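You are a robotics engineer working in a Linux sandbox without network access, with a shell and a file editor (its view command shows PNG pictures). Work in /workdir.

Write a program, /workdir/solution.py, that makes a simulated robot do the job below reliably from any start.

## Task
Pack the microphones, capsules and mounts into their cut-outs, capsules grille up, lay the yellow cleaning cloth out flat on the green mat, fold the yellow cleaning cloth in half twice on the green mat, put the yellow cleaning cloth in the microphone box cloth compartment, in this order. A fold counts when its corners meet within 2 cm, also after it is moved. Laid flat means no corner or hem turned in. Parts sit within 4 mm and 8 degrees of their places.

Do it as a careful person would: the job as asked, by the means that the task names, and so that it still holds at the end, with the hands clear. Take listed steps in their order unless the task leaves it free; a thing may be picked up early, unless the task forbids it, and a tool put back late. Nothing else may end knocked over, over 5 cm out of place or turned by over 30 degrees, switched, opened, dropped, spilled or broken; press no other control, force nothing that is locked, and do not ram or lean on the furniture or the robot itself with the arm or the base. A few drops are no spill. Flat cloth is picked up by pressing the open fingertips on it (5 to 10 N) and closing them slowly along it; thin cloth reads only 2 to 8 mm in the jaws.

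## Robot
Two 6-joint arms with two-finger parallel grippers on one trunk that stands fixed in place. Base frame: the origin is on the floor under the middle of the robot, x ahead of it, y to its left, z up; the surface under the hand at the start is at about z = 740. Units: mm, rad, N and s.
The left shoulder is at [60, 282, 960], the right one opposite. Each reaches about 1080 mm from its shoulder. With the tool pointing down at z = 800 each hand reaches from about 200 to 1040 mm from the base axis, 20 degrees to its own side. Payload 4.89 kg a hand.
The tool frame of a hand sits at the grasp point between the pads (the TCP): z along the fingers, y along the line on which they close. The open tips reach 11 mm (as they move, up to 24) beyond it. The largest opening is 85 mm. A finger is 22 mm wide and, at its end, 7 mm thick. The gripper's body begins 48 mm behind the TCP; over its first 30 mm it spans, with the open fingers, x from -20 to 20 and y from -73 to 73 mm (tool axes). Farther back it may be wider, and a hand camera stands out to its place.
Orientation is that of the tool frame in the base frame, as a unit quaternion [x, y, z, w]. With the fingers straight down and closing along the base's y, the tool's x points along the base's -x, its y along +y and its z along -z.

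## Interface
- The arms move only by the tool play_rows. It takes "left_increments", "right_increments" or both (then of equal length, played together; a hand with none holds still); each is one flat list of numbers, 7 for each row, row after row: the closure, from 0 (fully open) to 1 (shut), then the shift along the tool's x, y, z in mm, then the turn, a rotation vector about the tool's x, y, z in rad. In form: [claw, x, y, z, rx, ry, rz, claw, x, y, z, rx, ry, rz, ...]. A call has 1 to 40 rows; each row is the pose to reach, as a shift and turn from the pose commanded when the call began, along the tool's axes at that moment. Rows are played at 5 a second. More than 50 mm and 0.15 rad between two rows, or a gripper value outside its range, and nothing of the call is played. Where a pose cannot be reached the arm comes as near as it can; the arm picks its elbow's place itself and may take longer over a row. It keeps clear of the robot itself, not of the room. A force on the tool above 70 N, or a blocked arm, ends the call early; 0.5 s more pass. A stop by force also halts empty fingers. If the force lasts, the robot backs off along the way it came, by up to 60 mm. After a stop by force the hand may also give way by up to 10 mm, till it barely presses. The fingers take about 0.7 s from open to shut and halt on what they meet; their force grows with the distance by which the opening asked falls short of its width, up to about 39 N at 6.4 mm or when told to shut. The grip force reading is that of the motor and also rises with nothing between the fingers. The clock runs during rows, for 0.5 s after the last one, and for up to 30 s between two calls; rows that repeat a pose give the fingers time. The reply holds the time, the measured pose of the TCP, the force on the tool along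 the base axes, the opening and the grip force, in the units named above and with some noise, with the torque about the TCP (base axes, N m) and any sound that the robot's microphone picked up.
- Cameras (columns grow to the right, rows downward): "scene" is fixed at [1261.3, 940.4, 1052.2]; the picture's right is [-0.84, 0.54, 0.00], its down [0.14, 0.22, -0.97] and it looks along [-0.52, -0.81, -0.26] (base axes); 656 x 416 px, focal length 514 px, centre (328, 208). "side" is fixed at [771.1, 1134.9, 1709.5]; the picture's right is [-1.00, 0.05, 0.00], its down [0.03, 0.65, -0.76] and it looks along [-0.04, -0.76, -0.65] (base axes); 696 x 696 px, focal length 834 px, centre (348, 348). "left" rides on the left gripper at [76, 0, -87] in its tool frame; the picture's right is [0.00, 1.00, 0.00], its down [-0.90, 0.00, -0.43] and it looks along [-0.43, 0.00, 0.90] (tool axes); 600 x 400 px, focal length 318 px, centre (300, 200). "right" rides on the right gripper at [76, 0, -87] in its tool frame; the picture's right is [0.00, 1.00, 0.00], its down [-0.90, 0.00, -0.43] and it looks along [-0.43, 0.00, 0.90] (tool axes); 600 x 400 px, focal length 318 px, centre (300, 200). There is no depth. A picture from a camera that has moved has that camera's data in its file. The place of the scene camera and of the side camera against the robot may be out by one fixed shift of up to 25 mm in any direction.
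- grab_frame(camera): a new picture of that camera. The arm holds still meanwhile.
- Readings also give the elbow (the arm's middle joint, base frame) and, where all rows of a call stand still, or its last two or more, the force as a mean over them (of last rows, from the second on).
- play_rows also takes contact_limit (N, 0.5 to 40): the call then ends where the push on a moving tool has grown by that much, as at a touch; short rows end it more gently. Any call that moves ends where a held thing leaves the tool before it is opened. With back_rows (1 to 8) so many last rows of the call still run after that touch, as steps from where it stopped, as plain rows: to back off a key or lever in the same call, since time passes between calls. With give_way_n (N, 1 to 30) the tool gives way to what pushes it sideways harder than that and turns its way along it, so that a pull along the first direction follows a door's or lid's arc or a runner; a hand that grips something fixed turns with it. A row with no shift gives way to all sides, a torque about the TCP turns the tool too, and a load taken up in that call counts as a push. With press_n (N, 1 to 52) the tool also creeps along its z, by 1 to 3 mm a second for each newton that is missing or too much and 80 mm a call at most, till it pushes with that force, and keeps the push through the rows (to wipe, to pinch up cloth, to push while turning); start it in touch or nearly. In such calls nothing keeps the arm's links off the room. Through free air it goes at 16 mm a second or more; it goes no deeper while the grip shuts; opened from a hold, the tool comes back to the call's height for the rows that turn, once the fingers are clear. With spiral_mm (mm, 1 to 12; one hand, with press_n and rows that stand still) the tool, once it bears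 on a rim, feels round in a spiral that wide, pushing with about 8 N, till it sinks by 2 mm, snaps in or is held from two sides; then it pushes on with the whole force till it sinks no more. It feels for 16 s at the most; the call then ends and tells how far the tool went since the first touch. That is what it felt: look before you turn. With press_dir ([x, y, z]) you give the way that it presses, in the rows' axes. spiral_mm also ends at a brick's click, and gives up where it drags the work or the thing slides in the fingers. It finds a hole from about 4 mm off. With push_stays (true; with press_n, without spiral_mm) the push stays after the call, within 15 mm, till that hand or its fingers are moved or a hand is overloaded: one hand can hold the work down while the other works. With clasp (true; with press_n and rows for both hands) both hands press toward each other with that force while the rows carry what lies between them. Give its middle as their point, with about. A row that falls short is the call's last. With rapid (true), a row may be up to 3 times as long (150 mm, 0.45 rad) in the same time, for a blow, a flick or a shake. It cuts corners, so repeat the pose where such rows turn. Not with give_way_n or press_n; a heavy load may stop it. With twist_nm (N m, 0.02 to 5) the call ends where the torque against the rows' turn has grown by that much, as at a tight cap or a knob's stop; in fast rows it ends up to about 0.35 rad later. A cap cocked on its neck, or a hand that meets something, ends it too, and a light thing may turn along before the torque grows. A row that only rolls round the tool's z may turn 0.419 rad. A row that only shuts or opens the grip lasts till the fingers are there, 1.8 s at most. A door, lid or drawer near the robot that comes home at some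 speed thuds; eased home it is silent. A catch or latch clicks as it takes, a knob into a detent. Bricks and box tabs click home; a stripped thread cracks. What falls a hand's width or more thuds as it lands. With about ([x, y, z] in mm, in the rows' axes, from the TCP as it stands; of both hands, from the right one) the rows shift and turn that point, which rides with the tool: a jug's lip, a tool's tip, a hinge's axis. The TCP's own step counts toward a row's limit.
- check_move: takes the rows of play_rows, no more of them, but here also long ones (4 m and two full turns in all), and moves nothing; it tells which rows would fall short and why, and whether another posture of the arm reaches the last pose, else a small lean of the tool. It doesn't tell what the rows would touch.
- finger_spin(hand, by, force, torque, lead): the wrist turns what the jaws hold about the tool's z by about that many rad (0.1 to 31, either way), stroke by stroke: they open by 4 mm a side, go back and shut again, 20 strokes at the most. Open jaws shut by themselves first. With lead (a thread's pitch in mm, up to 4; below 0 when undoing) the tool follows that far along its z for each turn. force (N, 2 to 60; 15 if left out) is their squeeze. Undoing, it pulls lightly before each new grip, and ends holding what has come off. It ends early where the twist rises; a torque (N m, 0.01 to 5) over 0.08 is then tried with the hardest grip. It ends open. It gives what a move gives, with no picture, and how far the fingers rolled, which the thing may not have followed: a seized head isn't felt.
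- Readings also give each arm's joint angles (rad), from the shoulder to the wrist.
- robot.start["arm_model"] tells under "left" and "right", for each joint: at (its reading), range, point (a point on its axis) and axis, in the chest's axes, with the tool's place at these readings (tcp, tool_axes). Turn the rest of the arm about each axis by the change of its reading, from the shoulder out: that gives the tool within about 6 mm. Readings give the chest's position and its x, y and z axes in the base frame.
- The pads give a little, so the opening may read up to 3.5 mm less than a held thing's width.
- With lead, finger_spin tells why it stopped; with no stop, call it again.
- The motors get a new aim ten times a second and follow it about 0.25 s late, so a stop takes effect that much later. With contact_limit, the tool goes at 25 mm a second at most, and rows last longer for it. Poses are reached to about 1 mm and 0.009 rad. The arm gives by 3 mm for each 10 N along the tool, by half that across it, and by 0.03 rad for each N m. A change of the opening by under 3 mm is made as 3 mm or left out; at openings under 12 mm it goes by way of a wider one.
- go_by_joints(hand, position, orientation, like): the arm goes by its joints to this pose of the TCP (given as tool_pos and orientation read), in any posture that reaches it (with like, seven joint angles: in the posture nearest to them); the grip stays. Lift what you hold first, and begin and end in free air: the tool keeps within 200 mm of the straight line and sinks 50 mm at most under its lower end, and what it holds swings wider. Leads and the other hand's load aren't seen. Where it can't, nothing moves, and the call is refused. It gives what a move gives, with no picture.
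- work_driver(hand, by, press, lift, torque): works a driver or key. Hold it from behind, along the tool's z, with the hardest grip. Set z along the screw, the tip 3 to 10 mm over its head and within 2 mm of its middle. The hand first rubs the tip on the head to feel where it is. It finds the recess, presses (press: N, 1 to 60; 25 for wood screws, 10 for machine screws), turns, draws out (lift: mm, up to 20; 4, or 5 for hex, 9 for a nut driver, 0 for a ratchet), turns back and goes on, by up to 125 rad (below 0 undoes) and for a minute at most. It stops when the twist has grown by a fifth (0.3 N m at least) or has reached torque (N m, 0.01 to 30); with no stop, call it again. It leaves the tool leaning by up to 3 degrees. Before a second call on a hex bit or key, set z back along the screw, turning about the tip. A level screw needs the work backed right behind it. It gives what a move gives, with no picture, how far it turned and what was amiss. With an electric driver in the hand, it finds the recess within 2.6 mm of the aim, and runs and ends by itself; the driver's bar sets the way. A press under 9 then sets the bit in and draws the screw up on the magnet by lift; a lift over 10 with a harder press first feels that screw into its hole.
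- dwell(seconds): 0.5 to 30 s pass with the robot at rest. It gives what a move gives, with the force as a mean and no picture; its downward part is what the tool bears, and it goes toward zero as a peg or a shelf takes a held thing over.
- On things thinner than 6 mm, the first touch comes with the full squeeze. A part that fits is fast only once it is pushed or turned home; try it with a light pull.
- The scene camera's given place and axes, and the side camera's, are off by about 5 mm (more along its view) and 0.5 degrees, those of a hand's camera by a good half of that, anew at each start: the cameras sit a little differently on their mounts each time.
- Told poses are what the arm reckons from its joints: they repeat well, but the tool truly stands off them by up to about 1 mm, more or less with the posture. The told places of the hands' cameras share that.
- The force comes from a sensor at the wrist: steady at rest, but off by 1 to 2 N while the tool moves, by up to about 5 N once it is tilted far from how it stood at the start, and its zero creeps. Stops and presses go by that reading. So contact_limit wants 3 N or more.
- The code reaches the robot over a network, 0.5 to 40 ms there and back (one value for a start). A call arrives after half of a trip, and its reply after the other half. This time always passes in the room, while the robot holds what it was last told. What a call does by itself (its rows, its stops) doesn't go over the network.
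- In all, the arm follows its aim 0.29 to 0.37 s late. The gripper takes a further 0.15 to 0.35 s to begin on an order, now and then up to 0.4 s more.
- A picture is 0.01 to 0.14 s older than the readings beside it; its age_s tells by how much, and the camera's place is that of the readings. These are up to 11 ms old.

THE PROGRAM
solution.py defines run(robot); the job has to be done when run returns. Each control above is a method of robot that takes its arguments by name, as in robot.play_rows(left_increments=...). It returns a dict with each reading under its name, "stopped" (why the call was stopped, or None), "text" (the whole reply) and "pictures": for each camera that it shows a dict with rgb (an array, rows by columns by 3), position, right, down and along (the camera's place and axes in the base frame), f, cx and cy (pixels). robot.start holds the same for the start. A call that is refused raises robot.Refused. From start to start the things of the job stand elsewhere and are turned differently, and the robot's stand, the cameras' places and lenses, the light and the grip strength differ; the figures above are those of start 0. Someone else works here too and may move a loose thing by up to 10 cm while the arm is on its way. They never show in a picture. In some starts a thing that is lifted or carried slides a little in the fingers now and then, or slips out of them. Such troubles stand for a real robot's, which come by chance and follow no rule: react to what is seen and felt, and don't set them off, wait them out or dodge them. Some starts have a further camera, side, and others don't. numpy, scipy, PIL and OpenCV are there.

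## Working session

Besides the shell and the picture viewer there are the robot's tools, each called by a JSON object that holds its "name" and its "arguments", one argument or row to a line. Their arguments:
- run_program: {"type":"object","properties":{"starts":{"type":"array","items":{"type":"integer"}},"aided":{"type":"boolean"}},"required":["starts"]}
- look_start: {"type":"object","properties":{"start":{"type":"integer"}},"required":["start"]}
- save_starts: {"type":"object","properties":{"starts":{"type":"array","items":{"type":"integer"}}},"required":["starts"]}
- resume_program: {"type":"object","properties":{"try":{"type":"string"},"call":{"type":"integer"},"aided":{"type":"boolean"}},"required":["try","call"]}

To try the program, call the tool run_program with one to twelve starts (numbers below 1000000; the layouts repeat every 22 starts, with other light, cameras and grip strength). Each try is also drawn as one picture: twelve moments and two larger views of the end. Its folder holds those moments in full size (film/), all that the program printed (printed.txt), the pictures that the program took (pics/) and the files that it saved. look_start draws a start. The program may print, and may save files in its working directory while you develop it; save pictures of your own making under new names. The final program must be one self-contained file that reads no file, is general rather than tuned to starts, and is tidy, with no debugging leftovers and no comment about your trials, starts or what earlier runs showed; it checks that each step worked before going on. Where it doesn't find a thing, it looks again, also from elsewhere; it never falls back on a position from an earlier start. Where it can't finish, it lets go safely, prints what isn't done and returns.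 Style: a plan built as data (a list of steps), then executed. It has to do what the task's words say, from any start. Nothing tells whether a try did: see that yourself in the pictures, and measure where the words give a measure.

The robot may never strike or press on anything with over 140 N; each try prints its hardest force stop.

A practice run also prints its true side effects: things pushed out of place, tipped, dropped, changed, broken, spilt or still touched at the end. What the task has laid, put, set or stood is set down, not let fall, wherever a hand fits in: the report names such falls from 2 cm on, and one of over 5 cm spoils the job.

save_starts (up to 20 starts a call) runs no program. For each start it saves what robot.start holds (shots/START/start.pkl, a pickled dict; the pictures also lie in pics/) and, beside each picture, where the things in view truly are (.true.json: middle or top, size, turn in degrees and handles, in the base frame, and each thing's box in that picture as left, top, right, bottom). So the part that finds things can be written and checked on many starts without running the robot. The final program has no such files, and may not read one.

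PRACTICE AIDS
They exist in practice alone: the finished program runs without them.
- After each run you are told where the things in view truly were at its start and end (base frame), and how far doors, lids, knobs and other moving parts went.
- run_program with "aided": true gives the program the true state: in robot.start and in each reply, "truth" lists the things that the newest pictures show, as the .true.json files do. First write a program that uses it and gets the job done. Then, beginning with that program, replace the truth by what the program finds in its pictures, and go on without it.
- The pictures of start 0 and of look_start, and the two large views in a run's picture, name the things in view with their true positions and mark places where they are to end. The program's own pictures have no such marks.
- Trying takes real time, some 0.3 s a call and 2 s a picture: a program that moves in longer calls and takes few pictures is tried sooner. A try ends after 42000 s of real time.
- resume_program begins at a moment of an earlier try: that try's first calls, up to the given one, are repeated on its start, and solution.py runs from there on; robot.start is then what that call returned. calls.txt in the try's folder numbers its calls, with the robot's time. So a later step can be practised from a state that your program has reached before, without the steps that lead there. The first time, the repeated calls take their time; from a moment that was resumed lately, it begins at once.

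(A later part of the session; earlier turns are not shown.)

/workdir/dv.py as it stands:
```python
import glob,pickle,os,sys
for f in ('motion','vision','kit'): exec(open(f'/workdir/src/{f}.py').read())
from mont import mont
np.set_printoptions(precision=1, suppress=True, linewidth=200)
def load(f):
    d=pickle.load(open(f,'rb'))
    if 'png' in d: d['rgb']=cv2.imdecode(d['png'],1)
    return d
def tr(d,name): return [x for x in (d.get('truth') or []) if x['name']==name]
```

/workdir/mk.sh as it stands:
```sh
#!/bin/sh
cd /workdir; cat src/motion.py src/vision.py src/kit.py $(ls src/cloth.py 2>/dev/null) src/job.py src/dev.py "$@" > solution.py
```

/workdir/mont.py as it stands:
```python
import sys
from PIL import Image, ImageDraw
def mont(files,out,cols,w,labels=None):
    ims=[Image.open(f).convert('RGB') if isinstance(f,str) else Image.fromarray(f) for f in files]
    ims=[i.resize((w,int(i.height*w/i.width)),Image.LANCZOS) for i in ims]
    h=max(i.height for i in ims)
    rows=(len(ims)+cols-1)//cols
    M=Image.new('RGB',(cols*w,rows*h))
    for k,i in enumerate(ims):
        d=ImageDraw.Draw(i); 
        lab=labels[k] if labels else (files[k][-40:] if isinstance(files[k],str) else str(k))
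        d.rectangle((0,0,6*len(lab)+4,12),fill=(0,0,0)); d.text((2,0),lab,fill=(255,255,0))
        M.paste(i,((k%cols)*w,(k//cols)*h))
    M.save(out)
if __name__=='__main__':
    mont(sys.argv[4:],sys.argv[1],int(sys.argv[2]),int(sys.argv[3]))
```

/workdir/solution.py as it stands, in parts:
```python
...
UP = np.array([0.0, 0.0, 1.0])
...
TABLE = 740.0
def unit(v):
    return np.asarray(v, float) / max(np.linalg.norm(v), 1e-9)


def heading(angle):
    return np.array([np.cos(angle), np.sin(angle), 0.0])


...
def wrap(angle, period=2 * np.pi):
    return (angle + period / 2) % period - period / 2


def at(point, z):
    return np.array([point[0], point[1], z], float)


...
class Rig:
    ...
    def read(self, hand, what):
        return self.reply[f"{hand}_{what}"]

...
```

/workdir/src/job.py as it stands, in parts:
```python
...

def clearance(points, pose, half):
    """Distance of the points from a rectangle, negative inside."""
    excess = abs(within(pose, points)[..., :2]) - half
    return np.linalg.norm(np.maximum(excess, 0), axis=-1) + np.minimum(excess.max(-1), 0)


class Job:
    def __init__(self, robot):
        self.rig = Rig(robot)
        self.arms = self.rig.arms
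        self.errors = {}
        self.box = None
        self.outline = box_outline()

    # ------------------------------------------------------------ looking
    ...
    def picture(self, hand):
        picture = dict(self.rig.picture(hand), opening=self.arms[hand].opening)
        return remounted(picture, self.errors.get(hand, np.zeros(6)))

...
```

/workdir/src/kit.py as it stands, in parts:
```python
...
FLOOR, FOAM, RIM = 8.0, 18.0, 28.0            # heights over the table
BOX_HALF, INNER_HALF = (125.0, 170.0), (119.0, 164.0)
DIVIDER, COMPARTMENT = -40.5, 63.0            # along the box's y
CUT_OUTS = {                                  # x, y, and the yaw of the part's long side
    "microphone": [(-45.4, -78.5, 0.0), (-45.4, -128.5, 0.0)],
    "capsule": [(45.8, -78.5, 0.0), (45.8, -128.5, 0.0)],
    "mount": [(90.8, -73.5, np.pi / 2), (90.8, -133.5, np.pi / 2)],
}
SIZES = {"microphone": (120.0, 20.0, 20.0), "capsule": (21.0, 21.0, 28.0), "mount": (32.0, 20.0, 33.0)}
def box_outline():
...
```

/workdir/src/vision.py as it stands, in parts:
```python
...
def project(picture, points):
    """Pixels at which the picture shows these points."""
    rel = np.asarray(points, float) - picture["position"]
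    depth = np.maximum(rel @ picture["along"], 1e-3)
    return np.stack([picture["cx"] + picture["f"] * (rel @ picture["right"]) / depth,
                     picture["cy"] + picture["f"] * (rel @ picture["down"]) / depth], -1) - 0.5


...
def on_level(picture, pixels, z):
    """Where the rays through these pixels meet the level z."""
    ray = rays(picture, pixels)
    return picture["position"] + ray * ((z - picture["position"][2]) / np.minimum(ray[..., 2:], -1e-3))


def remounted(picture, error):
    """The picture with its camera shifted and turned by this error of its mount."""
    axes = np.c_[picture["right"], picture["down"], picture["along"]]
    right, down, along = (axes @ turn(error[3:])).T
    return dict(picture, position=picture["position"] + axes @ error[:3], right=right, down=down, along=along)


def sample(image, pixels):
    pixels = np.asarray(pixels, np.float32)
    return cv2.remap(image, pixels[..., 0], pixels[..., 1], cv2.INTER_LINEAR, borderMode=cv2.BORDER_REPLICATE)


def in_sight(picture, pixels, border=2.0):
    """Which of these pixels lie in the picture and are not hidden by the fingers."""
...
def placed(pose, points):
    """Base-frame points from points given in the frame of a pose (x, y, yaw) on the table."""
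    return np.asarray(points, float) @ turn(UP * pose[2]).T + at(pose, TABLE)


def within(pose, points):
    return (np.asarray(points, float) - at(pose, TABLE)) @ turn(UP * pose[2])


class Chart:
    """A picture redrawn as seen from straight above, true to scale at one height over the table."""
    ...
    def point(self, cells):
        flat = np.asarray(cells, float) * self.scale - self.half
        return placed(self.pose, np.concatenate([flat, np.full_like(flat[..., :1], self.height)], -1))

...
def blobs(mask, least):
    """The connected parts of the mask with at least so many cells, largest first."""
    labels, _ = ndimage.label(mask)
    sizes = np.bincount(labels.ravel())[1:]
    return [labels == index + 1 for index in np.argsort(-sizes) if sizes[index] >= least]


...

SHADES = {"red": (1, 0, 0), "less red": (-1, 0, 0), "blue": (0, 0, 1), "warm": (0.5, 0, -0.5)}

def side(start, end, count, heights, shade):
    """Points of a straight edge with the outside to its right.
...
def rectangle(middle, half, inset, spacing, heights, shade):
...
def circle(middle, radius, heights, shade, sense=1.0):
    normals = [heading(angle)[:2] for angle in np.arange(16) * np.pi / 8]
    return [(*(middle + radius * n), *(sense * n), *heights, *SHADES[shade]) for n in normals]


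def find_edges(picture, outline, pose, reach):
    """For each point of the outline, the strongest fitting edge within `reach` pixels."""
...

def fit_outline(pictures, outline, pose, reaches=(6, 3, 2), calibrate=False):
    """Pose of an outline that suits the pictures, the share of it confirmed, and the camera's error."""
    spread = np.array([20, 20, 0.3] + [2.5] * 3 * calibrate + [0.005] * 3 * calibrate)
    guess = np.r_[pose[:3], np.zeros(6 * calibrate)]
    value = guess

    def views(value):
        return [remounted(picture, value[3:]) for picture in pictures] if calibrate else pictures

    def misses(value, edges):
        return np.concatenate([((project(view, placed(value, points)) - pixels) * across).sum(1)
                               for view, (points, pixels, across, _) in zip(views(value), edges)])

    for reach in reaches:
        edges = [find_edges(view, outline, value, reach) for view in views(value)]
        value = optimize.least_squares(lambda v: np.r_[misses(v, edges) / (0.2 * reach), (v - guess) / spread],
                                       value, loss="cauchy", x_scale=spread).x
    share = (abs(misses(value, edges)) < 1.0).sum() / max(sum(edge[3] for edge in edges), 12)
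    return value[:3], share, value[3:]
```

View /workdir/v/a.jpg

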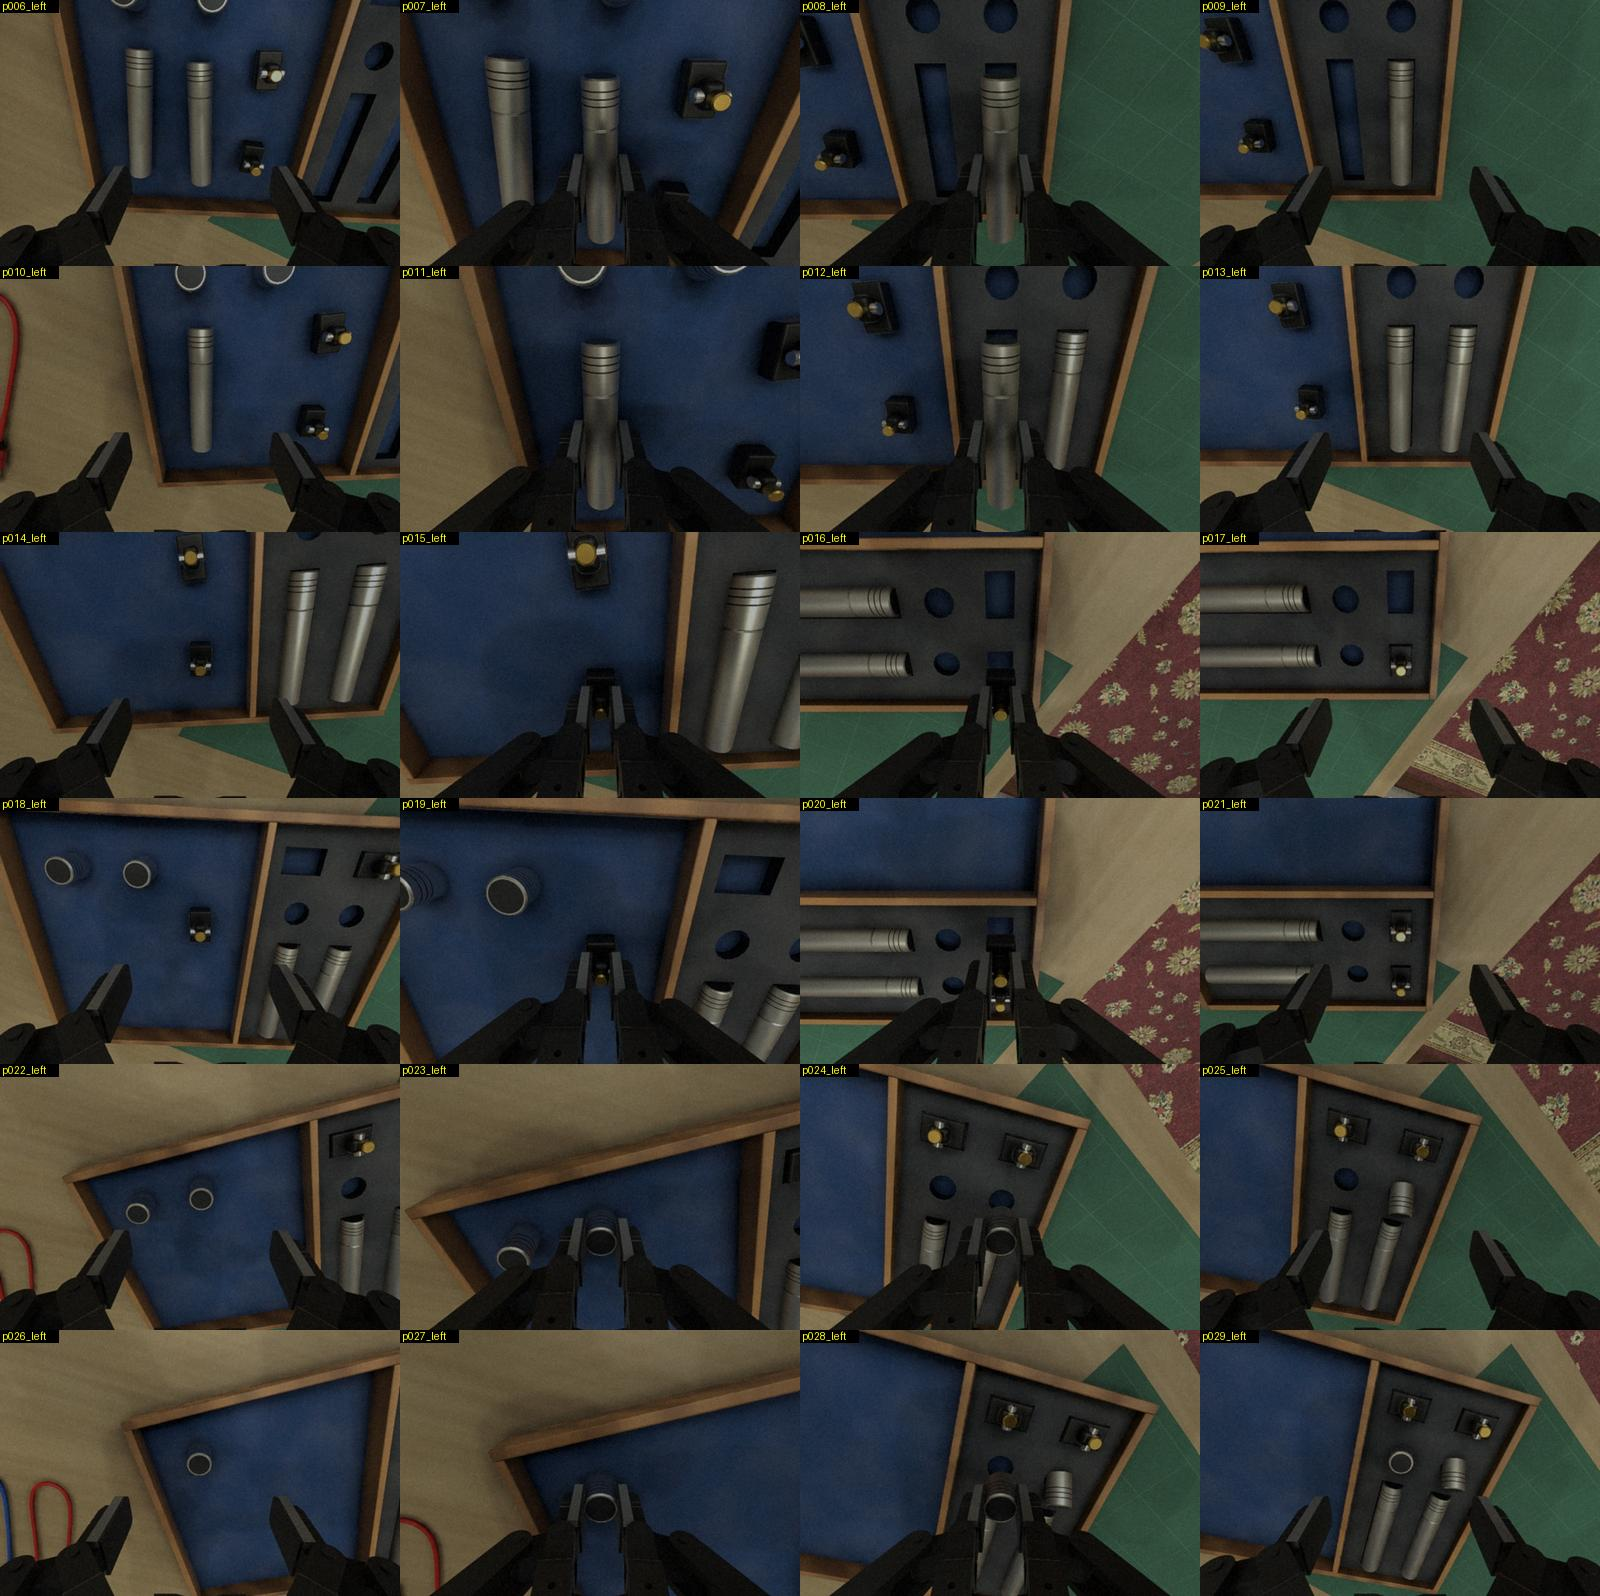

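```bash
cd /workdir
python3 - <<'E'
import re
s=open('src/vision.py').read()
s=s.replace('''        value = optimize.least_squares(lambda v: np.r_[misses(v, edges) / (0.2 * reach), (v - guess) / spread],
                                       value, loss="cauchy", x_scale=spread).x
''','''        value = optimize.least_squares(lambda v: np.r_[tamed(misses(v, edges) / (0.2 * reach)), (v - guess) / spread],
                                       value, x_scale=spread).x
''').replace('''def fit_outline(''','''def tamed(misses):
    """Residuals in which the outliers count for little."""
    return np.sign(misses) * np.sqrt(np.log1p(misses ** 2))


def fit_outline(''').replace("[2.5] * 3 * calibrate + [0.005] * 3 * calibrate","[2.0, 2.0, 4.0, 0.003, 0.003, 0.003] * calibrate")
open('src/vision.py','w').write(s)
E
cat >> src/kit.py <<'E'


Part = namedtuple("Part", "kind pose level")


def part_outline(kind, level):
    if kind == "capsule":
        top = (level + 28.0,) * 2
        return np.array(circle((0, 0), 8.7, top, "red") + circle((0, 0), 10.5, top, "less red"))
    if kind == "mount":
        return np.array(rectangle((0, 0), (16.0, 10.0), 2, 4, (level, level + 14.0), "blue"))
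    flank, crown = (level + 13.0,) * 2, (level + 19.5,) * 2
    return np.array(side((-52, -8.5), (52, -8.5), 8, flank, "less red") + side((52, 8.5), (-52, 8.5), 8, flank, "less red")
                    + side((60, -3), (60, 3), 4, crown, "less red") + side((-60, 3), (-60, -3), 4, crown, "less red"))


def level_at(box, point):
    """Height over the table of what a part stands on at this point."""
    x, y, _ = within(box, point)
    if abs(x) > BOX_HALF[0] or abs(y) > BOX_HALF[1]:
        return 0.0
    sunk = any(np.hypot(x - cut[0], y - cut[1]) < 6 for cuts in CUT_OUTS.values() for cut in cuts)
    return FLOOR if sunk or y > DIVIDER else FOAM


def ring_score(image):
    """How clearly a bright ring of a capsule's size shows round each cell (1 mm cells)."""
    x, y = np.meshgrid(*[np.arange(-14, 15)] * 2)
    radius, sector = np.hypot(x, y), np.floor(np.arctan2(y, x) * 4 / np.pi) % 8
    scores = []
    for index in range(8):
        bands = [(sector == index) & (abs(radius - middle) < width) for middle, width in ((9.6, 0.8), (5.5, 1.5), (13, 1))]
        ring, inside, outside = (cv2.filter2D(image, -1, (band / band.sum()).astype(np.float32)) for band in bands)
        scores.append(np.minimum(ring - inside, 2 * (ring - outside)))
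    return np.sort(scores, axis=0)[1]


def find_parts(picture, box):
    """The parts that the picture shows standing, or for a microphone lying, in or beside the box."""
    chart = Chart(picture, box, 290.0, FLOOR + 24.0, 1.0)
    local = within(box, chart.points)
    inner = chart.seen & (abs(local[..., :2]) < INNER_HALF).all(2)
    if inner.sum() < 1000:
        return []
    light = chart.rgb[..., 0] / np.median(chart.rgb[..., :2][inner]) * chart.seen
    guesses = []
    metal = (light > 1.5) & (abs(chart.hue[..., 0] - chart.hue[..., 2]) < 0.11)
    for blob in blobs(ndimage.binary_closing(metal, np.ones((4, 4))), 600):
        middle, size, degrees = cv2.minAreaRect(cv2.findNonZero(blob.astype(np.uint8)))
        if 95 < max(size) < 150 and min(size) < 32:
            guesses.append(("microphone", middle, 14.0, [box[2] + np.radians(degrees + 90 * (size[1] > size[0]))]))
    for blob in blobs(ring_score(light) > 0.25, 1)[:6]:
        guesses.append(("capsule", ndimage.center_of_mass(blob)[::-1], 28.0, [0.0]))
    spot = ndimage.uniform_filter(light, 5) - 1.5 * ndimage.uniform_filter(np.minimum(light, 1.5), 19)
    brass = (chart.hue[..., 1] - chart.hue[..., 2] > 0.14) | (light > 2.2)
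    for blob in blobs((spot > 0.2) & brass, 20)[:14]:
        guesses.append(("mount", ndimage.center_of_mass(blob)[::-1], 33.0, np.arange(12) * np.pi / 12))
    parts = []
    for kind, cell, height, yaws in guesses:
        pixel = project(picture, chart.point(cell))
        level = level_at(box, on_level(picture, pixel, TABLE + FLOOR + height))
        middle, outline = on_level(picture, pixel, TABLE + level + height), part_outline(kind, level)

        def agreement(yaw):
            points, pixels, _, _ = find_edges(picture, outline, np.r_[middle[:2], yaw], 3)
            return (np.linalg.norm(project(picture, placed(np.r_[middle[:2], yaw], points)) - pixels, axis=1) < 2).sum()

        pose, share, _ = fit_outline([picture], outline, np.r_[middle[:2], max(yaws, key=agreement)], (5, 3, 2))
        if share > 0.55 and all(np.linalg.norm(pose[:2] - part.pose[:2]) > 16 for part in parts):
            parts.append(Part(kind, pose, level))
    return parts
E
sed -i '/^Part = namedtuple/d' src/job.py
cat > t3.py <<'E'
from dv import *
import time,collections
O=box_outline()
NAMES={'microphone':'pencil microphone','capsule':'microphone capsule','mount':'swivel mount'}
stat=collections.defaultdict(list)
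def tbox(d):
    b=tr(d,'microphone box')[0]; return np.array([*b['centre'][:2],np.radians(b['yaw'])])
for r in sorted(glob.glob('runs/%s'%sys.argv[1])):
    P=[load(f) for f in sorted(glob.glob(r+'/p[0-9]*.pkl'))]; F=sorted(glob.glob(r+'/p[0-9]*.pkl'))
    H=[f.split('_')[-1][:-4] for f in F]
    for p,h in zip(P,H): p['opening']=85 if p['reading'][h+'_opening']>83 else 20
    h=H[2]; cal=[p for p,k in list(zip(P,H))[1:6] if k==h]
    box,sh,err=fit_outline(cal,O,tbox(P[2]),(10,5,3,2),True)
    print(r,box[:2]-tbox(P[2])[:2],np.degrees(box[2]-tbox(P[2])[2]).round(2),round(sh,2),err[:3],np.degrees(err[3:]).round(2).tolist())
    for f,p,k in list(zip(F,P,H))[1:]:
        if p['opening']<85 or k!=h: continue
        p=remounted(p,err); b,sh,_=fit_outline([p],O,tbox(p),(8,4,2))
        parts=find_parts(p,b); used=set(); msg=[]
        for kind,n in NAMES.items():
            for t in tr(p,n):
                c=np.array(t['centre']); m=[i for i,q in enumerate(parts) if q.kind==kind and np.linalg.norm(q.pose[:2]-c[:2])<8]
                ends=[c+heading(np.radians(t['yaw']+90))*s*SIZES[kind][0]*.55+UP*z for s in (1,-1) for z in (-10,15)]
                if m:
                    q=parts[m[0]]; used.add(m[0]); a=unit((c-p['position'])*[1,1,0]); e=q.pose[:2]-c[:2]
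                    if kind=='microphone': a=heading(q.pose[2]); a*=np.sign(a@(c-p['position']))
                    stat[kind,'seated' if within(b,c)[1]<-40 else 'loose'].append([e@a[:2],e@np.cross(UP,a)[:2],np.degrees(wrap(q.pose[2]-np.radians(t['yaw']+90),np.pi))*(kind!='capsule')])
                elif in_sight(p,project(p,ends),6).all() and (t['tilt']<10 or kind=='microphone'): msg.append('miss %s %s'%(kind,project(p,c).astype(int)))
        msg+=['FALSE %s %s'%(q.kind,project(p,at(q.pose,760)).astype(int)) for i,q in enumerate(parts) if i not in used]
        if msg: print('  ',f[-14:-4],*msg)
for k,v in sorted(stat.items()): v=np.array(v); print(k,len(v),v.mean(0).round(2).tolist(),v.std(0).round(2).tolist(),abs(v).max(0))
E
time python3 t3.py '010*'
```

```text
runs/010_start0 [ 0.5 -1.2] -0.72 0.93 [-2.4  1.   0.7] [0.13, 0.38, 0.38]
   /p003_left miss mount [367  17]
   /p006_left miss mount [206 134] miss mount [212 265]
   /p009_left miss mount [541 174]
   /p010_left miss mount [ 95 137]
   /p013_left miss mount [454 171]
   /p014_left miss mount [299 192]
   /p021_left miss mount [301 276] miss mount [301 191]
   /p029_left miss mount [192 228] miss mount [288 256]
   /p030_left miss mount [182 203]
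runs/010_start10 [0.4 1. ] 0.16 0.94 [1.1 1.9 5.8] [0.02, -0.22, 0.12]
   /p003_left miss mount [170  73]
   /p004_left miss mount [451  84]
   /p005_left miss microphone [453 271] miss mount [423 153] miss mount [332 221]
   /p006_left miss mount [198 132]
   /p009_left miss mount [546 179]
   /p010_left miss mount [ 82 134]
   /p013_left miss mount [453 178]
   /p014_left miss mount [287 148] miss mount [300 237]
   /p017_left miss mount [300 174]
   /p018_left miss mount [288 172]
   /p021_left miss mount [301 270] FALSE mount [104 156]
   /p025_left miss capsule [297 187] miss mount [316 247]
   /p029_left miss mount [245 302]
runs/010_start14 [-0.3 -0.6] 0.46 0.93 [ 0.9 -0.6 -9.8] [-0.03, -0.51, -0.01]
   /p003_left miss mount [367 221] miss mount [265 224]
   /p004_left miss mount [156  88]
   /p005_left miss mount [207  35]
   /p006_left miss mount [379 243]
   /p009_left FALSE mount [302 118]
   /p010_left miss capsule [287  13] miss mount [500 101]
   /p013_left miss microphone [299 192] miss mount [131  60]
   /p014_left miss mount [301 196]
   /p017_left miss mount [300 196]
   /p018_left miss mount [301 196]
   /p021_left miss mount [300 275]
   /p022_left miss mount [530 118]
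   /p025_left miss microphone [269 304] miss mount [331 125]
   /p029_left miss microphone [271 299] miss mount [314 116] FALSE mount [476  65]
runs/010_start15 [-0.9 -0. ] -0.39 0.94 [-1.8 -1.7  1.1] [-0.15, 0.11, 0.27]
   /p002_left FALSE mount [306 175]
   /p003_left miss mount [226 222]
   /p006_left miss mount [414 102]
   /p009_left miss microphone [301 190]
   /p010_left miss mount [510  99]
   /p017_left miss mount [304 197]
   /p018_left miss capsule [209 102] miss capsule [92 95] miss mount [301 195]
   /p021_left miss mount [304 278] miss mount [303 195]
   /p022_left miss capsule [297  88] miss mount [326 352]
   /p025_left miss mount [383 195] miss mount [392  82]
   /p029_left miss mount [379 271] miss mount [386 185]
   /p030_left miss mount [433 186] miss mount [416 123]
runs/010_start20 [-0.8  0.1] 0.63 0.93 [-3.3 -1.7  4.1] [-0.03, -0.04, -0.15]
   p003_right miss mount [204  22]
   p004_right miss mount [461 154]
   p006_right miss mount [210 140] miss mount [219 272]
   p009_right miss mount [554 182]
   p010_right miss mount [ 96 142]
   p013_right miss mount [461 182]
   p014_right miss mount [308 199] miss mount [317 312]
   p017_right miss mount [308 198]
   p018_right miss mount [304 210]
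   p021_right miss mount [305 284] miss mount [305 200]
   p025_right miss mount [323 263] miss mount [418 232]
   p029_right miss mount [275 293]
runs/010_start7 [ 0.1 -0.3] 0.26 0.93 [-2.8 -2.9  0.1] [0.25, 0.01, 0.01]
   /p003_left miss capsule [213 287] miss mount [368 232] miss mount [263 235]
   /p004_left miss mount [143  84]
   /p006_left miss mount [414 110]
   /p009_left miss microphone [305 199]
   /p010_left miss mount [510 105]
   /p013_left miss mount [121  57]
   /p014_left miss mount [305 200]
   /p017_left miss mount [303 199]
   /p018_left miss mount [304 202]
   /p021_left miss mount [304 200] FALSE microphone [ 97 198]
   /p025_left miss mount [332 139]
   /p029_left miss mount [421 149] miss mount [312 125] FALSE mount [373 330]
('capsule', 'loose') 57 [0.25, 0.04, 0.0] [0.84, 0.83, 0.0] [2.2 2.  0. ]
('capsule', 'seated') 13 [-0.14, 0.08, 0.0] [0.54, 0.48, 0.0] [0.9 0.9 0. ]
('microphone', 'loose') 34 [0.82, -0.48, 0.14] [0.83, 2.52, 0.59] [2.  6.1 1.7]
('microphone', 'seated') 33 [0.24, 0.27, -0.12] [1.95, 1.86, 0.55] [6.9 3.4 1.8]
('mount', 'loose') 27 [0.44, -0.3, 0.18] [1.08, 0.85, 1.81] [2.8 2.2 4.6]
('mount', 'seated') 11 [-0.13, 0.15, -1.17] [1.72, 0.5, 2.05] [3.9 1.1 5.7]
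real	1m4.193s
user	1m1.769s
sys	0m1.323s
```

```bash
cd /workdir && cat > t4.py <<'E'
from dv import *
NAMES={'microphone':'pencil microphone','capsule':'microphone capsule','mount':'swivel mount'}
ims=[]
for s in (0,14,7):
    F=sorted(glob.glob(f'runs/010_start{s}/p[0-9]*.pkl'))
    for i,kind in ((13,'mount'),(17,'mount'),(16,'mount'),(21,'capsule'),(28,'capsule'),(19,'mount')):
        p=load(F[i]); t=min(tr(p,NAMES[kind]),key=lambda t:np.linalg.norm(project(p,t['centre'])-[300,200]))
        c=project(p,t['centre']).astype(int); im=p['rgb'][c[1]-42:c[1]+42,c[0]-42:c[0]+42]
        ims.append((255*np.clip(im/(3*np.median(im)),0,1)**0.8).astype(np.uint8))
mont(ims,'v/a.jpg',6,265)
E
python3 t4.py
```

```text
(no output)
```

View /workdir/v/a.jpg

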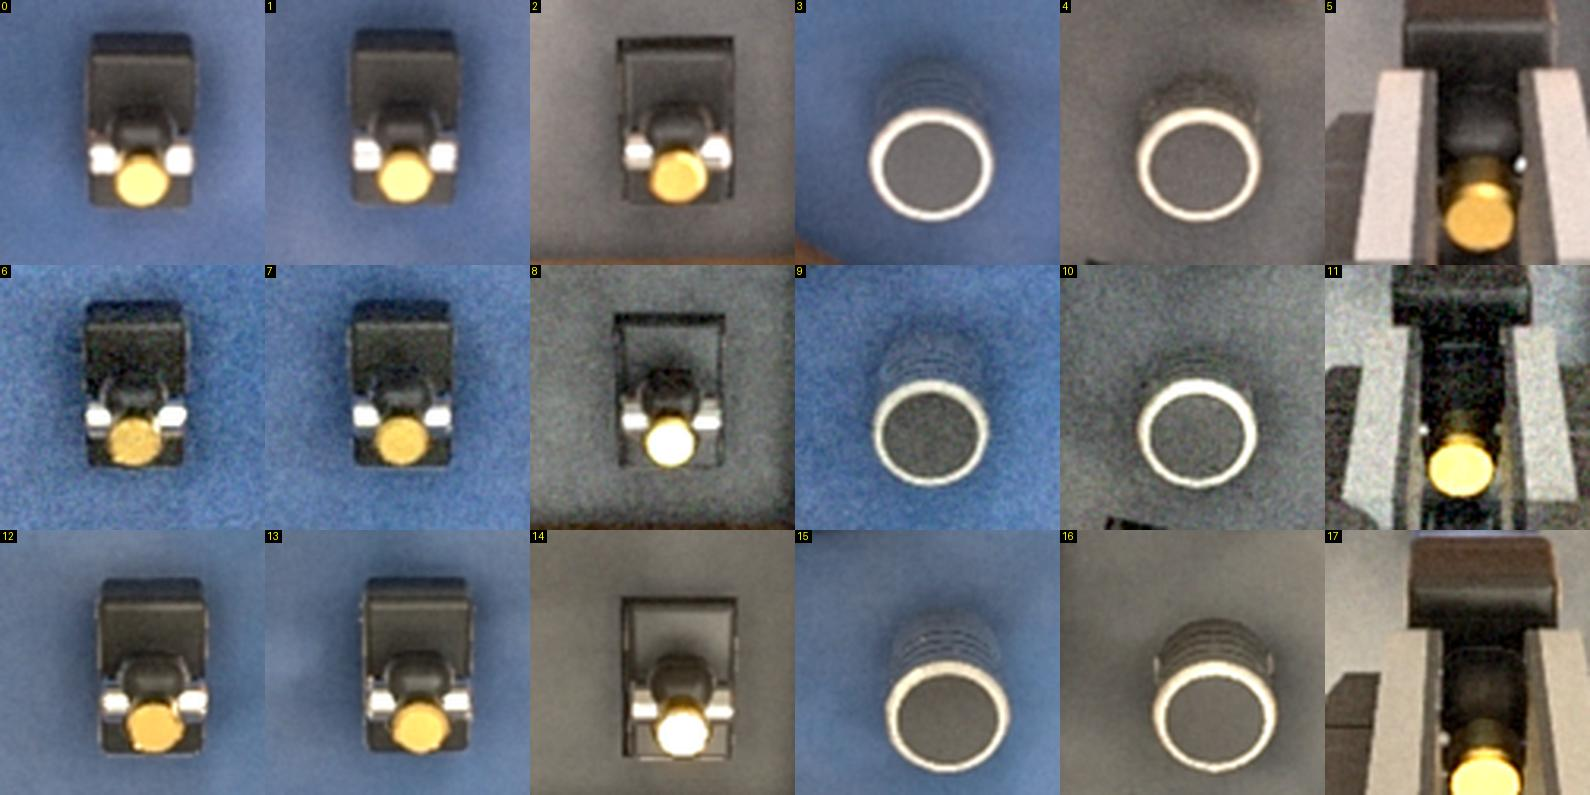

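```bash
cd /workdir && python3 - <<'E'
s=open('src/kit.py').read()
i=s.index('Part = namedtuple')
s=s[:i]+'''Part = namedtuple("Part", "kind pose level")


def part_outline(kind, level, on_blue=False):
    top = (level + SIZES[kind][2],) * 2
    if kind == "capsule":
        return np.array(circle((0, 0), 8.6, top, "red"))
    if kind == "mount":
        base = rectangle((0, 0), (15.8, 9.8), 2, 4, (level + 0.5, level + 13.5), "cool" if on_blue else "blue")
        return np.array(circle((0, 0), 4.8, top, "less red") + (base if on_blue is not None else []))
    flank = (level + 13.0,) * 2
    return np.array(side((-52, -8.5), (52, -8.5), 8, flank, "less red") + side((52, 8.5), (-52, 8.5), 8, flank, "less red")
                    + side((59.5, -3), (59.5, 3), 4, top, "less red") + side((-59.5, 3), (-59.5, -3), 4, top, "less red"))


def level_at(box, point):
    """Height over the table of what a part stands on at this point."""
    x, y, _ = within(box, point)
    if abs(x) > BOX_HALF[0] or abs(y) > BOX_HALF[1]:
        return 0.0
    sunk = any(np.hypot(x - cut[0], y - cut[1]) < 6 for cuts in CUT_OUTS.values() for cut in cuts)
    return FLOOR if sunk or y > DIVIDER else FOAM


def round_marks(light, bright, darks, spare):
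    """Cells round which the radius `bright` is lighter than the radii `darks`, in all but `spare` of 8 sectors."""
    x, y = np.meshgrid(*[np.arange(-14, 15)] * 2)
    radius, sector = np.hypot(x, y), np.floor(np.arctan2(y, x) * 4 / np.pi) % 8
    steps = []
    for index in range(8):
        bands = [(sector == index) & (abs(radius - middle) < 0.9) for middle in (bright, *darks)]
        means = [cv2.filter2D(light, -1, (band / band.sum()).astype(np.float32)) for band in bands]
        steps.append(means[0] - np.max(means[1:], axis=0))
    score = np.sort(steps, axis=0)[spare]
    rows, columns = np.nonzero((score > 0.25) & (score == ndimage.maximum_filter(score, 11)))
    return sorted(zip(columns, rows), key=lambda cell: -score[cell[::-1]])[:6]


def mount_yaw(picture, middle, level, outline):
    """The yaw at which the base's edges and the bright ends of the cross-bolt show best."""
    red = cv2.blur(picture["rgb"][..., 0].astype(np.float32), (5, 5))
    yaws, edges, bolts = np.arange(24) * np.pi / 24, [], []
    for yaw in yaws:
        pose = np.r_[middle[:2], yaw]
        points, pixels, _, _ = find_edges(picture, outline, pose, 3)
        edges.append((np.linalg.norm(project(picture, placed(pose, points)) - pixels, axis=1) < 1.5).sum())
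        bolts.append(sample(red, project(picture, placed(pose, [[[0, -8, level + 23], [0, 8, level + 23]]]))).min())
    return yaws[np.argmax(np.array(edges) + 8.0 * np.array(bolts) / max(max(bolts), 1.0))]


def find_parts(picture, box):
    """The parts that the picture shows standing, or for a microphone lying, in or beside the box."""
    chart = Chart(picture, box, 290.0, FLOOR + 24.0, 1.0)
    inner = chart.seen & (abs(within(box, chart.points)[..., :2]) < INNER_HALF).all(2)
    if inner.sum() < 1000:
        return []
    light = (chart.rgb[..., 0] / np.median(chart.rgb[..., :2][inner]) * chart.seen).astype(np.float32)
    guesses = []
    metal = (light > 1.5) & (abs(chart.hue[..., 0] - chart.hue[..., 2]) < 0.11)
    for blob in blobs(ndimage.binary_closing(metal, np.ones((5, 5))), 600):
        cell, size, degrees = cv2.minAreaRect(cv2.findNonZero(blob.astype(np.uint8)))
        if 95 < max(size) < 150 and min(size) < 32:
            guesses.append(("microphone", cell, box[2] + np.radians(degrees + 90 * (size[1] > size[0]))))
    guesses += [("capsule", cell, 0.0) for cell in round_marks(light, 9.6, (5.5, 13.0), 1)]
    guesses += [("mount", cell, None) for cell in round_marks(light, 2.5, (8.0,), 2)]
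    parts = []
    for kind, cell, yaw in guesses:
        pixel = project(picture, chart.point(cell))
        level = level_at(box, on_level(picture, pixel, TABLE + FLOOR + SIZES[kind][2]))
        middle = on_level(picture, pixel, TABLE + level + SIZES[kind][2] * (0.8 if kind == "microphone" else 1.0))
        if any(clearance(middle, part.pose, np.divide(SIZES[part.kind][:2], 2)) < 6 for part in parts):
            continue
        outline = part_outline(kind, level, level == FLOOR and within(box, middle)[1] > DIVIDER)
        yaw = mount_yaw(picture, middle, level, outline) if yaw is None else yaw
        pose, share, _ = fit_outline([picture], outline, np.r_[middle[:2], yaw], (4, 3, 2))
        DEBUG.append((kind, pixel.astype(int).tolist(), round(share, 2)))
        if share > 0.5:
            parts.append(Part(kind, pose, level))
    return parts


def clearance(points, pose, half):
    """Distance of the points from a rectangle, negative inside."""
    excess = abs(within(pose, points)[..., :2]) - half
    return np.linalg.norm(np.maximum(excess, 0), axis=-1) + np.minimum(excess.max(-1), 0)
DEBUG = []
'''
open('src/kit.py','w').write(s)
s=open('src/vision.py').read()
s=s.replace('"warm": (0.5, 0, -0.5)}','"warm": (0.5, 0, -0.5), "cool": (-0.7, 0, 0.7)}')
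open('src/vision.py','w').write(s)
s=open('src/job.py').read()
i=s.index('def clearance'); j=s.index('class Job')
open('src/job.py','w').write(s[:i]+s[j:])
s=open('t3.py').read()
s=s.replace("cal=[p for p,k in list(zip(P,H))[1:6] if k==h]","cal=[p for p,k in list(zip(P,H))[1:NC] if k==h and p['opening']==85]").replace("O=box_outline()","O=box_outline(); NC=10")
s=s.replace("parts=find_parts(p,b);","DEBUG.clear(); parts=find_parts(p,b);").replace("print('  ',f[-14:-4],*msg)","print('  ',f[-14:-4],*msg,[d for d in DEBUG if d[2]<=.5])")
s=s.replace("*(kind!='capsule')])","*(kind!='capsule'),np.linalg.norm((c-p['position'])[:2])/(p['position'][2]-775)])")
s=s.replace("abs(v).max(0))","abs(v).max(0),np.polyfit(v[:,3],v[:,0],1))")
open('t3.py','w').write(s)
E
time python3 t3.py '010*'
```

```text
runs/010_start0 [ 0.5 -1.1] -0.59 0.9 [-2.4  1.   0.7] [0.14, 0.4, 0.23]
   /p029_left miss mount [192 228] [('mount', [373, 8], np.float64(0.19)), ('mount', [260, 8], np.float64(0.18)), ('mount', [7, 233], np.float64(0.0)), ('mount', [347, 76], np.float64(0.18)), ('mount', [462, 17], np.float64(0.29))]
runs/010_start10 [0.5 1. ] 0.04 0.79 [1.1 1.9 5.8] [0.01, -0.24, 0.25]
   /p004_left miss mount [451  84] [('mount', [472, 87], np.float64(0.37)), ('mount', [568, 9], np.float64(0.17)), ('mount', [592, 232], np.float64(0.07)), ('mount', [6, 235], np.float64(0.0)), ('mount', [289, 10], np.float64(0.19)), ('mount', [435, 234], np.float64(0.19))]
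   /p005_left miss microphone [453 271] []
   /p009_left miss mount [546 178] [('mount', [571, 192], np.float64(0.32)), ('mount', [489, 75], np.float64(0.21)), ('mount', [450, 236], np.float64(0.21)), ('mount', [205, 393], np.float64(0.0)), ('mount', [465, 171], np.float64(0.16))]
   /p014_left miss capsule [365 263] [('microphone', [138, 173], np.float64(0.38)), ('microphone', [63, 188], np.float64(0.38)), ('mount', [7, 237], np.float64(0.25)), ('mount', [64, 79], np.float64(0.28)), ('mount', [372, 273], np.float64(0.29)), ('mount', [15, 22], np.float64(0.19))]
   /p021_left miss mount [302 269] [('mount', [141, 188], np.float64(0.32)), ('mount', [301, 289], np.float64(0.45)), ('mount', [298, 218], np.float64(0.34)), ('mount', [14, 190], np.float64(0.33)), ('mount', [114, 190], np.float64(0.37)), ('mount', [84, 188], np.float64(0.47))]
   /p025_left miss capsule [297 187] miss mount [316 247] [('mount', [591, 234], np.float64(0.3)), ('mount', [354, 26], np.float64(0.27)), ('mount', [219, 12], np.float64(0.2)), ('mount', [445, 10], np.float64(0.16)), ('mount', [235, 40], np.float64(0.26)), ('mount', [362, 67], np.float64(0.21))]
   /p029_left miss mount [246 302] [('mount', [82, 12], np.float64(0.07)), ('mount', [212, 11], np.float64(0.22)), ('mount', [276, 211], np.float64(0.34)), ('mount', [242, 77], np.float64(0.21)), ('mount', [393, 266], np.float64(0.15)), ('mount', [257, 107], np.float64(0.26))]
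   /p030_left miss mount [276 266] [('mount', [562, 7], np.float64(0.17)), ('mount', [204, 6], np.float64(0.21)), ('mount', [281, 206], np.float64(0.32)), ('mount', [133, 90], np.float64(0.18))]
runs/010_start14 [-0.2 -0.7] 0.51 0.9 [ 0.9 -0.6 -9.8] [-0.03, -0.5, -0.05]
   /p004_left miss mount [156  88] [('mount', [141, 89], np.float64(0.5)), ('mount', [59, 97], np.float64(0.18)), ('mount', [486, 14], np.float64(0.13)), ('mount', [468, 233], np.float64(0.22)), ('mount', [227, 9], np.float64(0.25)), ('mount', [72, 129], np.float64(0.13))]
   /p005_left miss mount [207  35] [('mount', [199, 31], np.float64(0.47)), ('mount', [334, 6], np.float64(0.35)), ('mount', [455, 58], np.float64(0.16)), ('mount', [205, 265], np.float64(0.45)), ('mount', [225, 105], np.float64(0.18)), ('mount', [409, 234], np.float64(0.36))]
   /p009_left FALSE mount [149  17] FALSE mount [184 208] [('mount', [384, 10], np.float64(0.21)), ('mount', [205, 394], np.float64(0.14))]
   /p010_left miss capsule [287  13] miss mount [500 102] [('mount', [516, 108], np.float64(0.45)), ('mount', [428, 14], np.float64(0.25)), ('mount', [403, 14], np.float64(0.17)), ('mount', [552, 235], np.float64(0.12)), ('mount', [206, 394], np.float64(0.07))]
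   /p013_left miss microphone [299 192] [('microphone', [299, 198], np.float64(0.5)), ('mount', [494, 10], np.float64(0.21)), ('mount', [444, 229], np.float64(0.32)), ('mount', [218, 11], np.float64(0.3))]
   /p014_left miss mount [301 196] FALSE microphone [438 155] [('microphone', [534, 158], np.float64(0.3)), ('mount', [585, 234], np.float64(0.36)), ('mount', [565, 58], np.float64(0.24)), ('mount', [389, 11], np.float64(0.15)), ('mount', [555, 95], np.float64(0.26))]
   /p017_left FALSE microphone [ 96 182] [('mount', [9, 22], np.float64(0.14)), ('mount', [213, 246], np.float64(0.27)), ('mount', [339, 19], np.float64(0.3)), ('mount', [210, 20], np.float64(0.17)), ('mount', [590, 9], np.float64(0.09))]
   /p021_left FALSE microphone [ 99 193] [('mount', [8, 143], np.float64(0.27)), ('mount', [283, 394], np.float64(0.35)), ('mount', [208, 314], np.float64(0.34)), ('mount', [335, 144], np.float64(0.18))]
   /p022_left miss mount [530 118] [('mount', [552, 126], np.float64(0.39)), ('mount', [470, 98], np.float64(0.16)), ('mount', [322, 116], np.float64(0.21)), ('mount', [473, 174], np.float64(0.21)), ('mount', [530, 61], np.float64(0.16)), ('mount', [426, 89], np.float64(0.24))]
   /p025_left miss mount [331 125] miss mount [219  95] [('mount', [209, 100], np.float64(0.47)), ('mount', [350, 10], np.float64(0.12)), ('mount', [411, 84], np.float64(0.39)), ('mount', [143, 235], np.float64(0.31)), ('mount', [404, 12], np.float64(0.18)), ('mount', [152, 37], np.float64(0.24))]
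   /p029_left miss microphone [271 299] miss mount [314 116] [('microphone', [268, 307], np.float64(0.5)), ('mount', [435, 234], np.float64(0.33)), ('mount', [205, 340], np.float64(0.46)), ('mount', [591, 188], np.float64(0.12)), ('mount', [258, 64], np.float64(0.18)), ('mount', [394, 311], np.float64(0.3))]
runs/010_start15 [-1.  -0.1] -0.37 0.93 [-1.7 -1.7  1.1] [-0.15, 0.1, 0.24]
   /p005_left FALSE mount [482  87] [('mount', [475, 7], np.float64(0.23)), ('mount', [570, 71], np.float64(0.32)), ('mount', [566, 13], np.float64(0.06)), ('mount', [485, 44], np.float64(0.32))]
   /p009_left miss microphone [301 190] [('microphone', [300, 199], np.float64(0.42)), ('mount', [47, 226], np.float64(0.47)), ('mount', [295, 99], np.float64(0.21)), ('mount', [293, 131], np.float64(0.29)), ('mount', [151, 232], np.float64(0.29)), ('mount', [142, 194], np.float64(0.29)), ('mount', [146, 212], np.float64(0.26))]
   /p010_left miss mount [510 100] [('mount', [528, 105], np.float64(0.42)), ('mount', [394, 394], np.float64(0.0))]
   /p017_left miss mount [304 197] [('mount', [158, 181], np.float64(0.29)), ('mount', [138, 91], np.float64(0.24)), ('mount', [303, 211], np.float64(0.45)), ('mount', [10, 9], np.float64(0.05)), ('mount', [130, 181], np.float64(0.24)), ('mount', [48, 9], np.float64(0.0))]
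   /p018_left miss mount [301 195] [('mount', [437, 234], np.float64(0.3)), ('mount', [299, 209], np.float64(0.5)), ('mount', [514, 235], np.float64(0.21)), ('mount', [591, 234], np.float64(0.24)), ('mount', [24, 231], np.float64(0.11)), ('mount', [9, 236], np.float64(0.19))]
   /p021_left miss mount [303 195] [('mount', [161, 199], np.float64(0.24)), ('mount', [11, 139], np.float64(0.18)), ('mount', [301, 207], np.float64(0.5)), ('mount', [373, 16], np.float64(0.25)), ('mount', [133, 199], np.float64(0.26))]
   /p025_left miss mount [383 195] miss mount [392  82] [('mount', [238, 183], np.float64(0.18)), ('mount', [401, 84], np.float64(0.47)), ('mount', [74, 10], np.float64(0.2)), ('mount', [14, 12], np.float64(0.17))]
   /p029_left miss mount [379 271] miss mount [386 185] FALSE capsule [306 160] [('mount', [386, 288], np.float64(0.47)), ('mount', [9, 139], np.float64(0.18)), ('mount', [240, 193], np.float64(0.18)), ('mount', [205, 264], np.float64(0.21)), ('mount', [210, 194], np.float64(0.16)), ('mount', [227, 262], np.float64(0.26))]
   /p030_left miss mount [433 186] [('mount', [345, 206], np.float64(0.37)), ('mount', [325, 213], np.float64(0.42)), ('mount', [311, 218], np.float64(0.24))]
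runs/010_start20 [-0.7  0.1] 0.49 0.88 [-3.6 -2.2  4. ] [-0.15, -0.01, -0.0]
   p017_right miss mount [308 198] [('mount', [308, 212], np.float64(0.42)), ('mount', [135, 86], np.float64(0.18)), ('mount', [383, 12], np.float64(0.2)), ('mount', [590, 236], np.float64(0.0)), ('mount', [12, 193], np.float64(0.09)), ('mount', [8, 103], np.float64(0.23))]
   p025_right miss mount [418 232] [('mount', [382, 103], np.float64(0.39)), ('mount', [290, 140], np.float64(0.21)), ('mount', [451, 15], np.float64(0.14)), ('mount', [375, 64], np.float64(0.32)), ('mount', [278, 104], np.float64(0.29))]
   p029_right miss mount [276 293] [('microphone', [123, 113], np.float64(0.37)), ('mount', [275, 11], np.float64(0.19)), ('mount', [275, 142], np.float64(0.26)), ('mount', [205, 193], np.float64(0.24)), ('mount', [411, 234], np.float64(0.28)), ('mount', [181, 166], np.float64(0.32))]
runs/010_start7 [ 0.1 -0.3] 0.24 0.91 [-2.9 -2.9  0.3] [0.25, 0.01, 0.02]
   /p003_left miss capsule [213 287] [('mount', [6, 236], np.float64(0.35)), ('mount', [152, 181], np.float64(0.42)), ('mount', [395, 394], np.float64(0.25)), ('mount', [534, 236], np.float64(0.19))]
   /p005_left miss mount [208  24] [('mount', [201, 18], np.float64(0.47)), ('mount', [418, 236], np.float64(0.23)), ('mount', [207, 266], np.float64(0.27)), ('mount', [395, 314], np.float64(0.22)), ('mount', [468, 57], np.float64(0.16)), ('mount', [7, 11], np.float64(0.18))]
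   /p006_left miss microphone [211 180] [('microphone', [209, 188], np.float64(0.5)), ('mount', [8, 235], np.float64(0.0)), ('mount', [470, 236], np.float64(0.22)), ('mount', [550, 10], np.float64(0.21))]
   /p010_left miss mount [510 105] [('mount', [535, 113], np.float64(0.47)), ('mount', [418, 11], np.float64(0.1)), ('mount', [441, 12], np.float64(0.14)), ('mount', [590, 180], np.float64(0.18)), ('mount', [394, 394], np.float64(0.0))]
   /p017_left miss mount [303 199] [('mount', [303, 214], np.float64(0.39)), ('mount', [348, 14], np.float64(0.21)), ('mount', [92, 12], np.float64(0.1)), ('mount', [76, 12], np.float64(0.09)), ('mount', [8, 12], np.float64(0.05)), ('mount', [50, 12], np.float64(0.09))]
   /p021_left miss mount [304 200] [('mount', [303, 215], np.float64(0.42)), ('mount', [252, 394], np.float64(0.16)), ('mount', [207, 324], np.float64(0.24)), ('mount', [393, 394], np.float64(0.37)), ('mount', [12, 145], np.float64(0.27))]
   /p029_left miss mount [312 125] [('mount', [449, 235], np.float64(0.31)), ('mount', [386, 241], np.float64(0.39)), ('mount', [373, 391], np.float64(0.46)), ('mount', [395, 347], np.float64(0.39)), ('mount', [389, 357], np.float64(0.36))]
('capsule', 'loose') 59 [0.38, -0.03, 0.0, 0.73] [0.82, 0.69, 0.0, 0.33] [2.4 1.6 0.  1.4] [ 0.8 -0.2]
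('capsule', 'seated') 13 [-0.03, 0.06, 0.0, 0.44] [0.57, 0.42, 0.0, 0.16] [1.  0.7 0.  0.7] [-0.6  0.2]
('microphone', 'loose') 34 [0.57, 0.04, 0.11, 0.51] [0.78, 2.37, 0.47, 0.22] [1.8 6.8 1.  1. ] [-1.3  1.2]
('microphone', 'seated') 32 [0.49, 0.34, -0.22, 0.61] [1.48, 1.55, 0.83, 0.24] [7.2 2.9 2.9 1.2] [ 1.4 -0.3]
('mount', 'loose') 72 [-0.0, -0.08, -0.02, 0.57] [0.75, 0.65, 1.62, 0.29] [1.9 1.4 7.  1.8] [-0.5  0.3]
('mount', 'seated') 24 [-0.33, 0.08, -0.79, 0.68] [0.91, 0.71, 4.7, 0.25] [ 2.5  1.5 19.   1.4] [-1.7  0.8]
real	1m12.269s
user	1m11.822s
sys	0m0.728s
```

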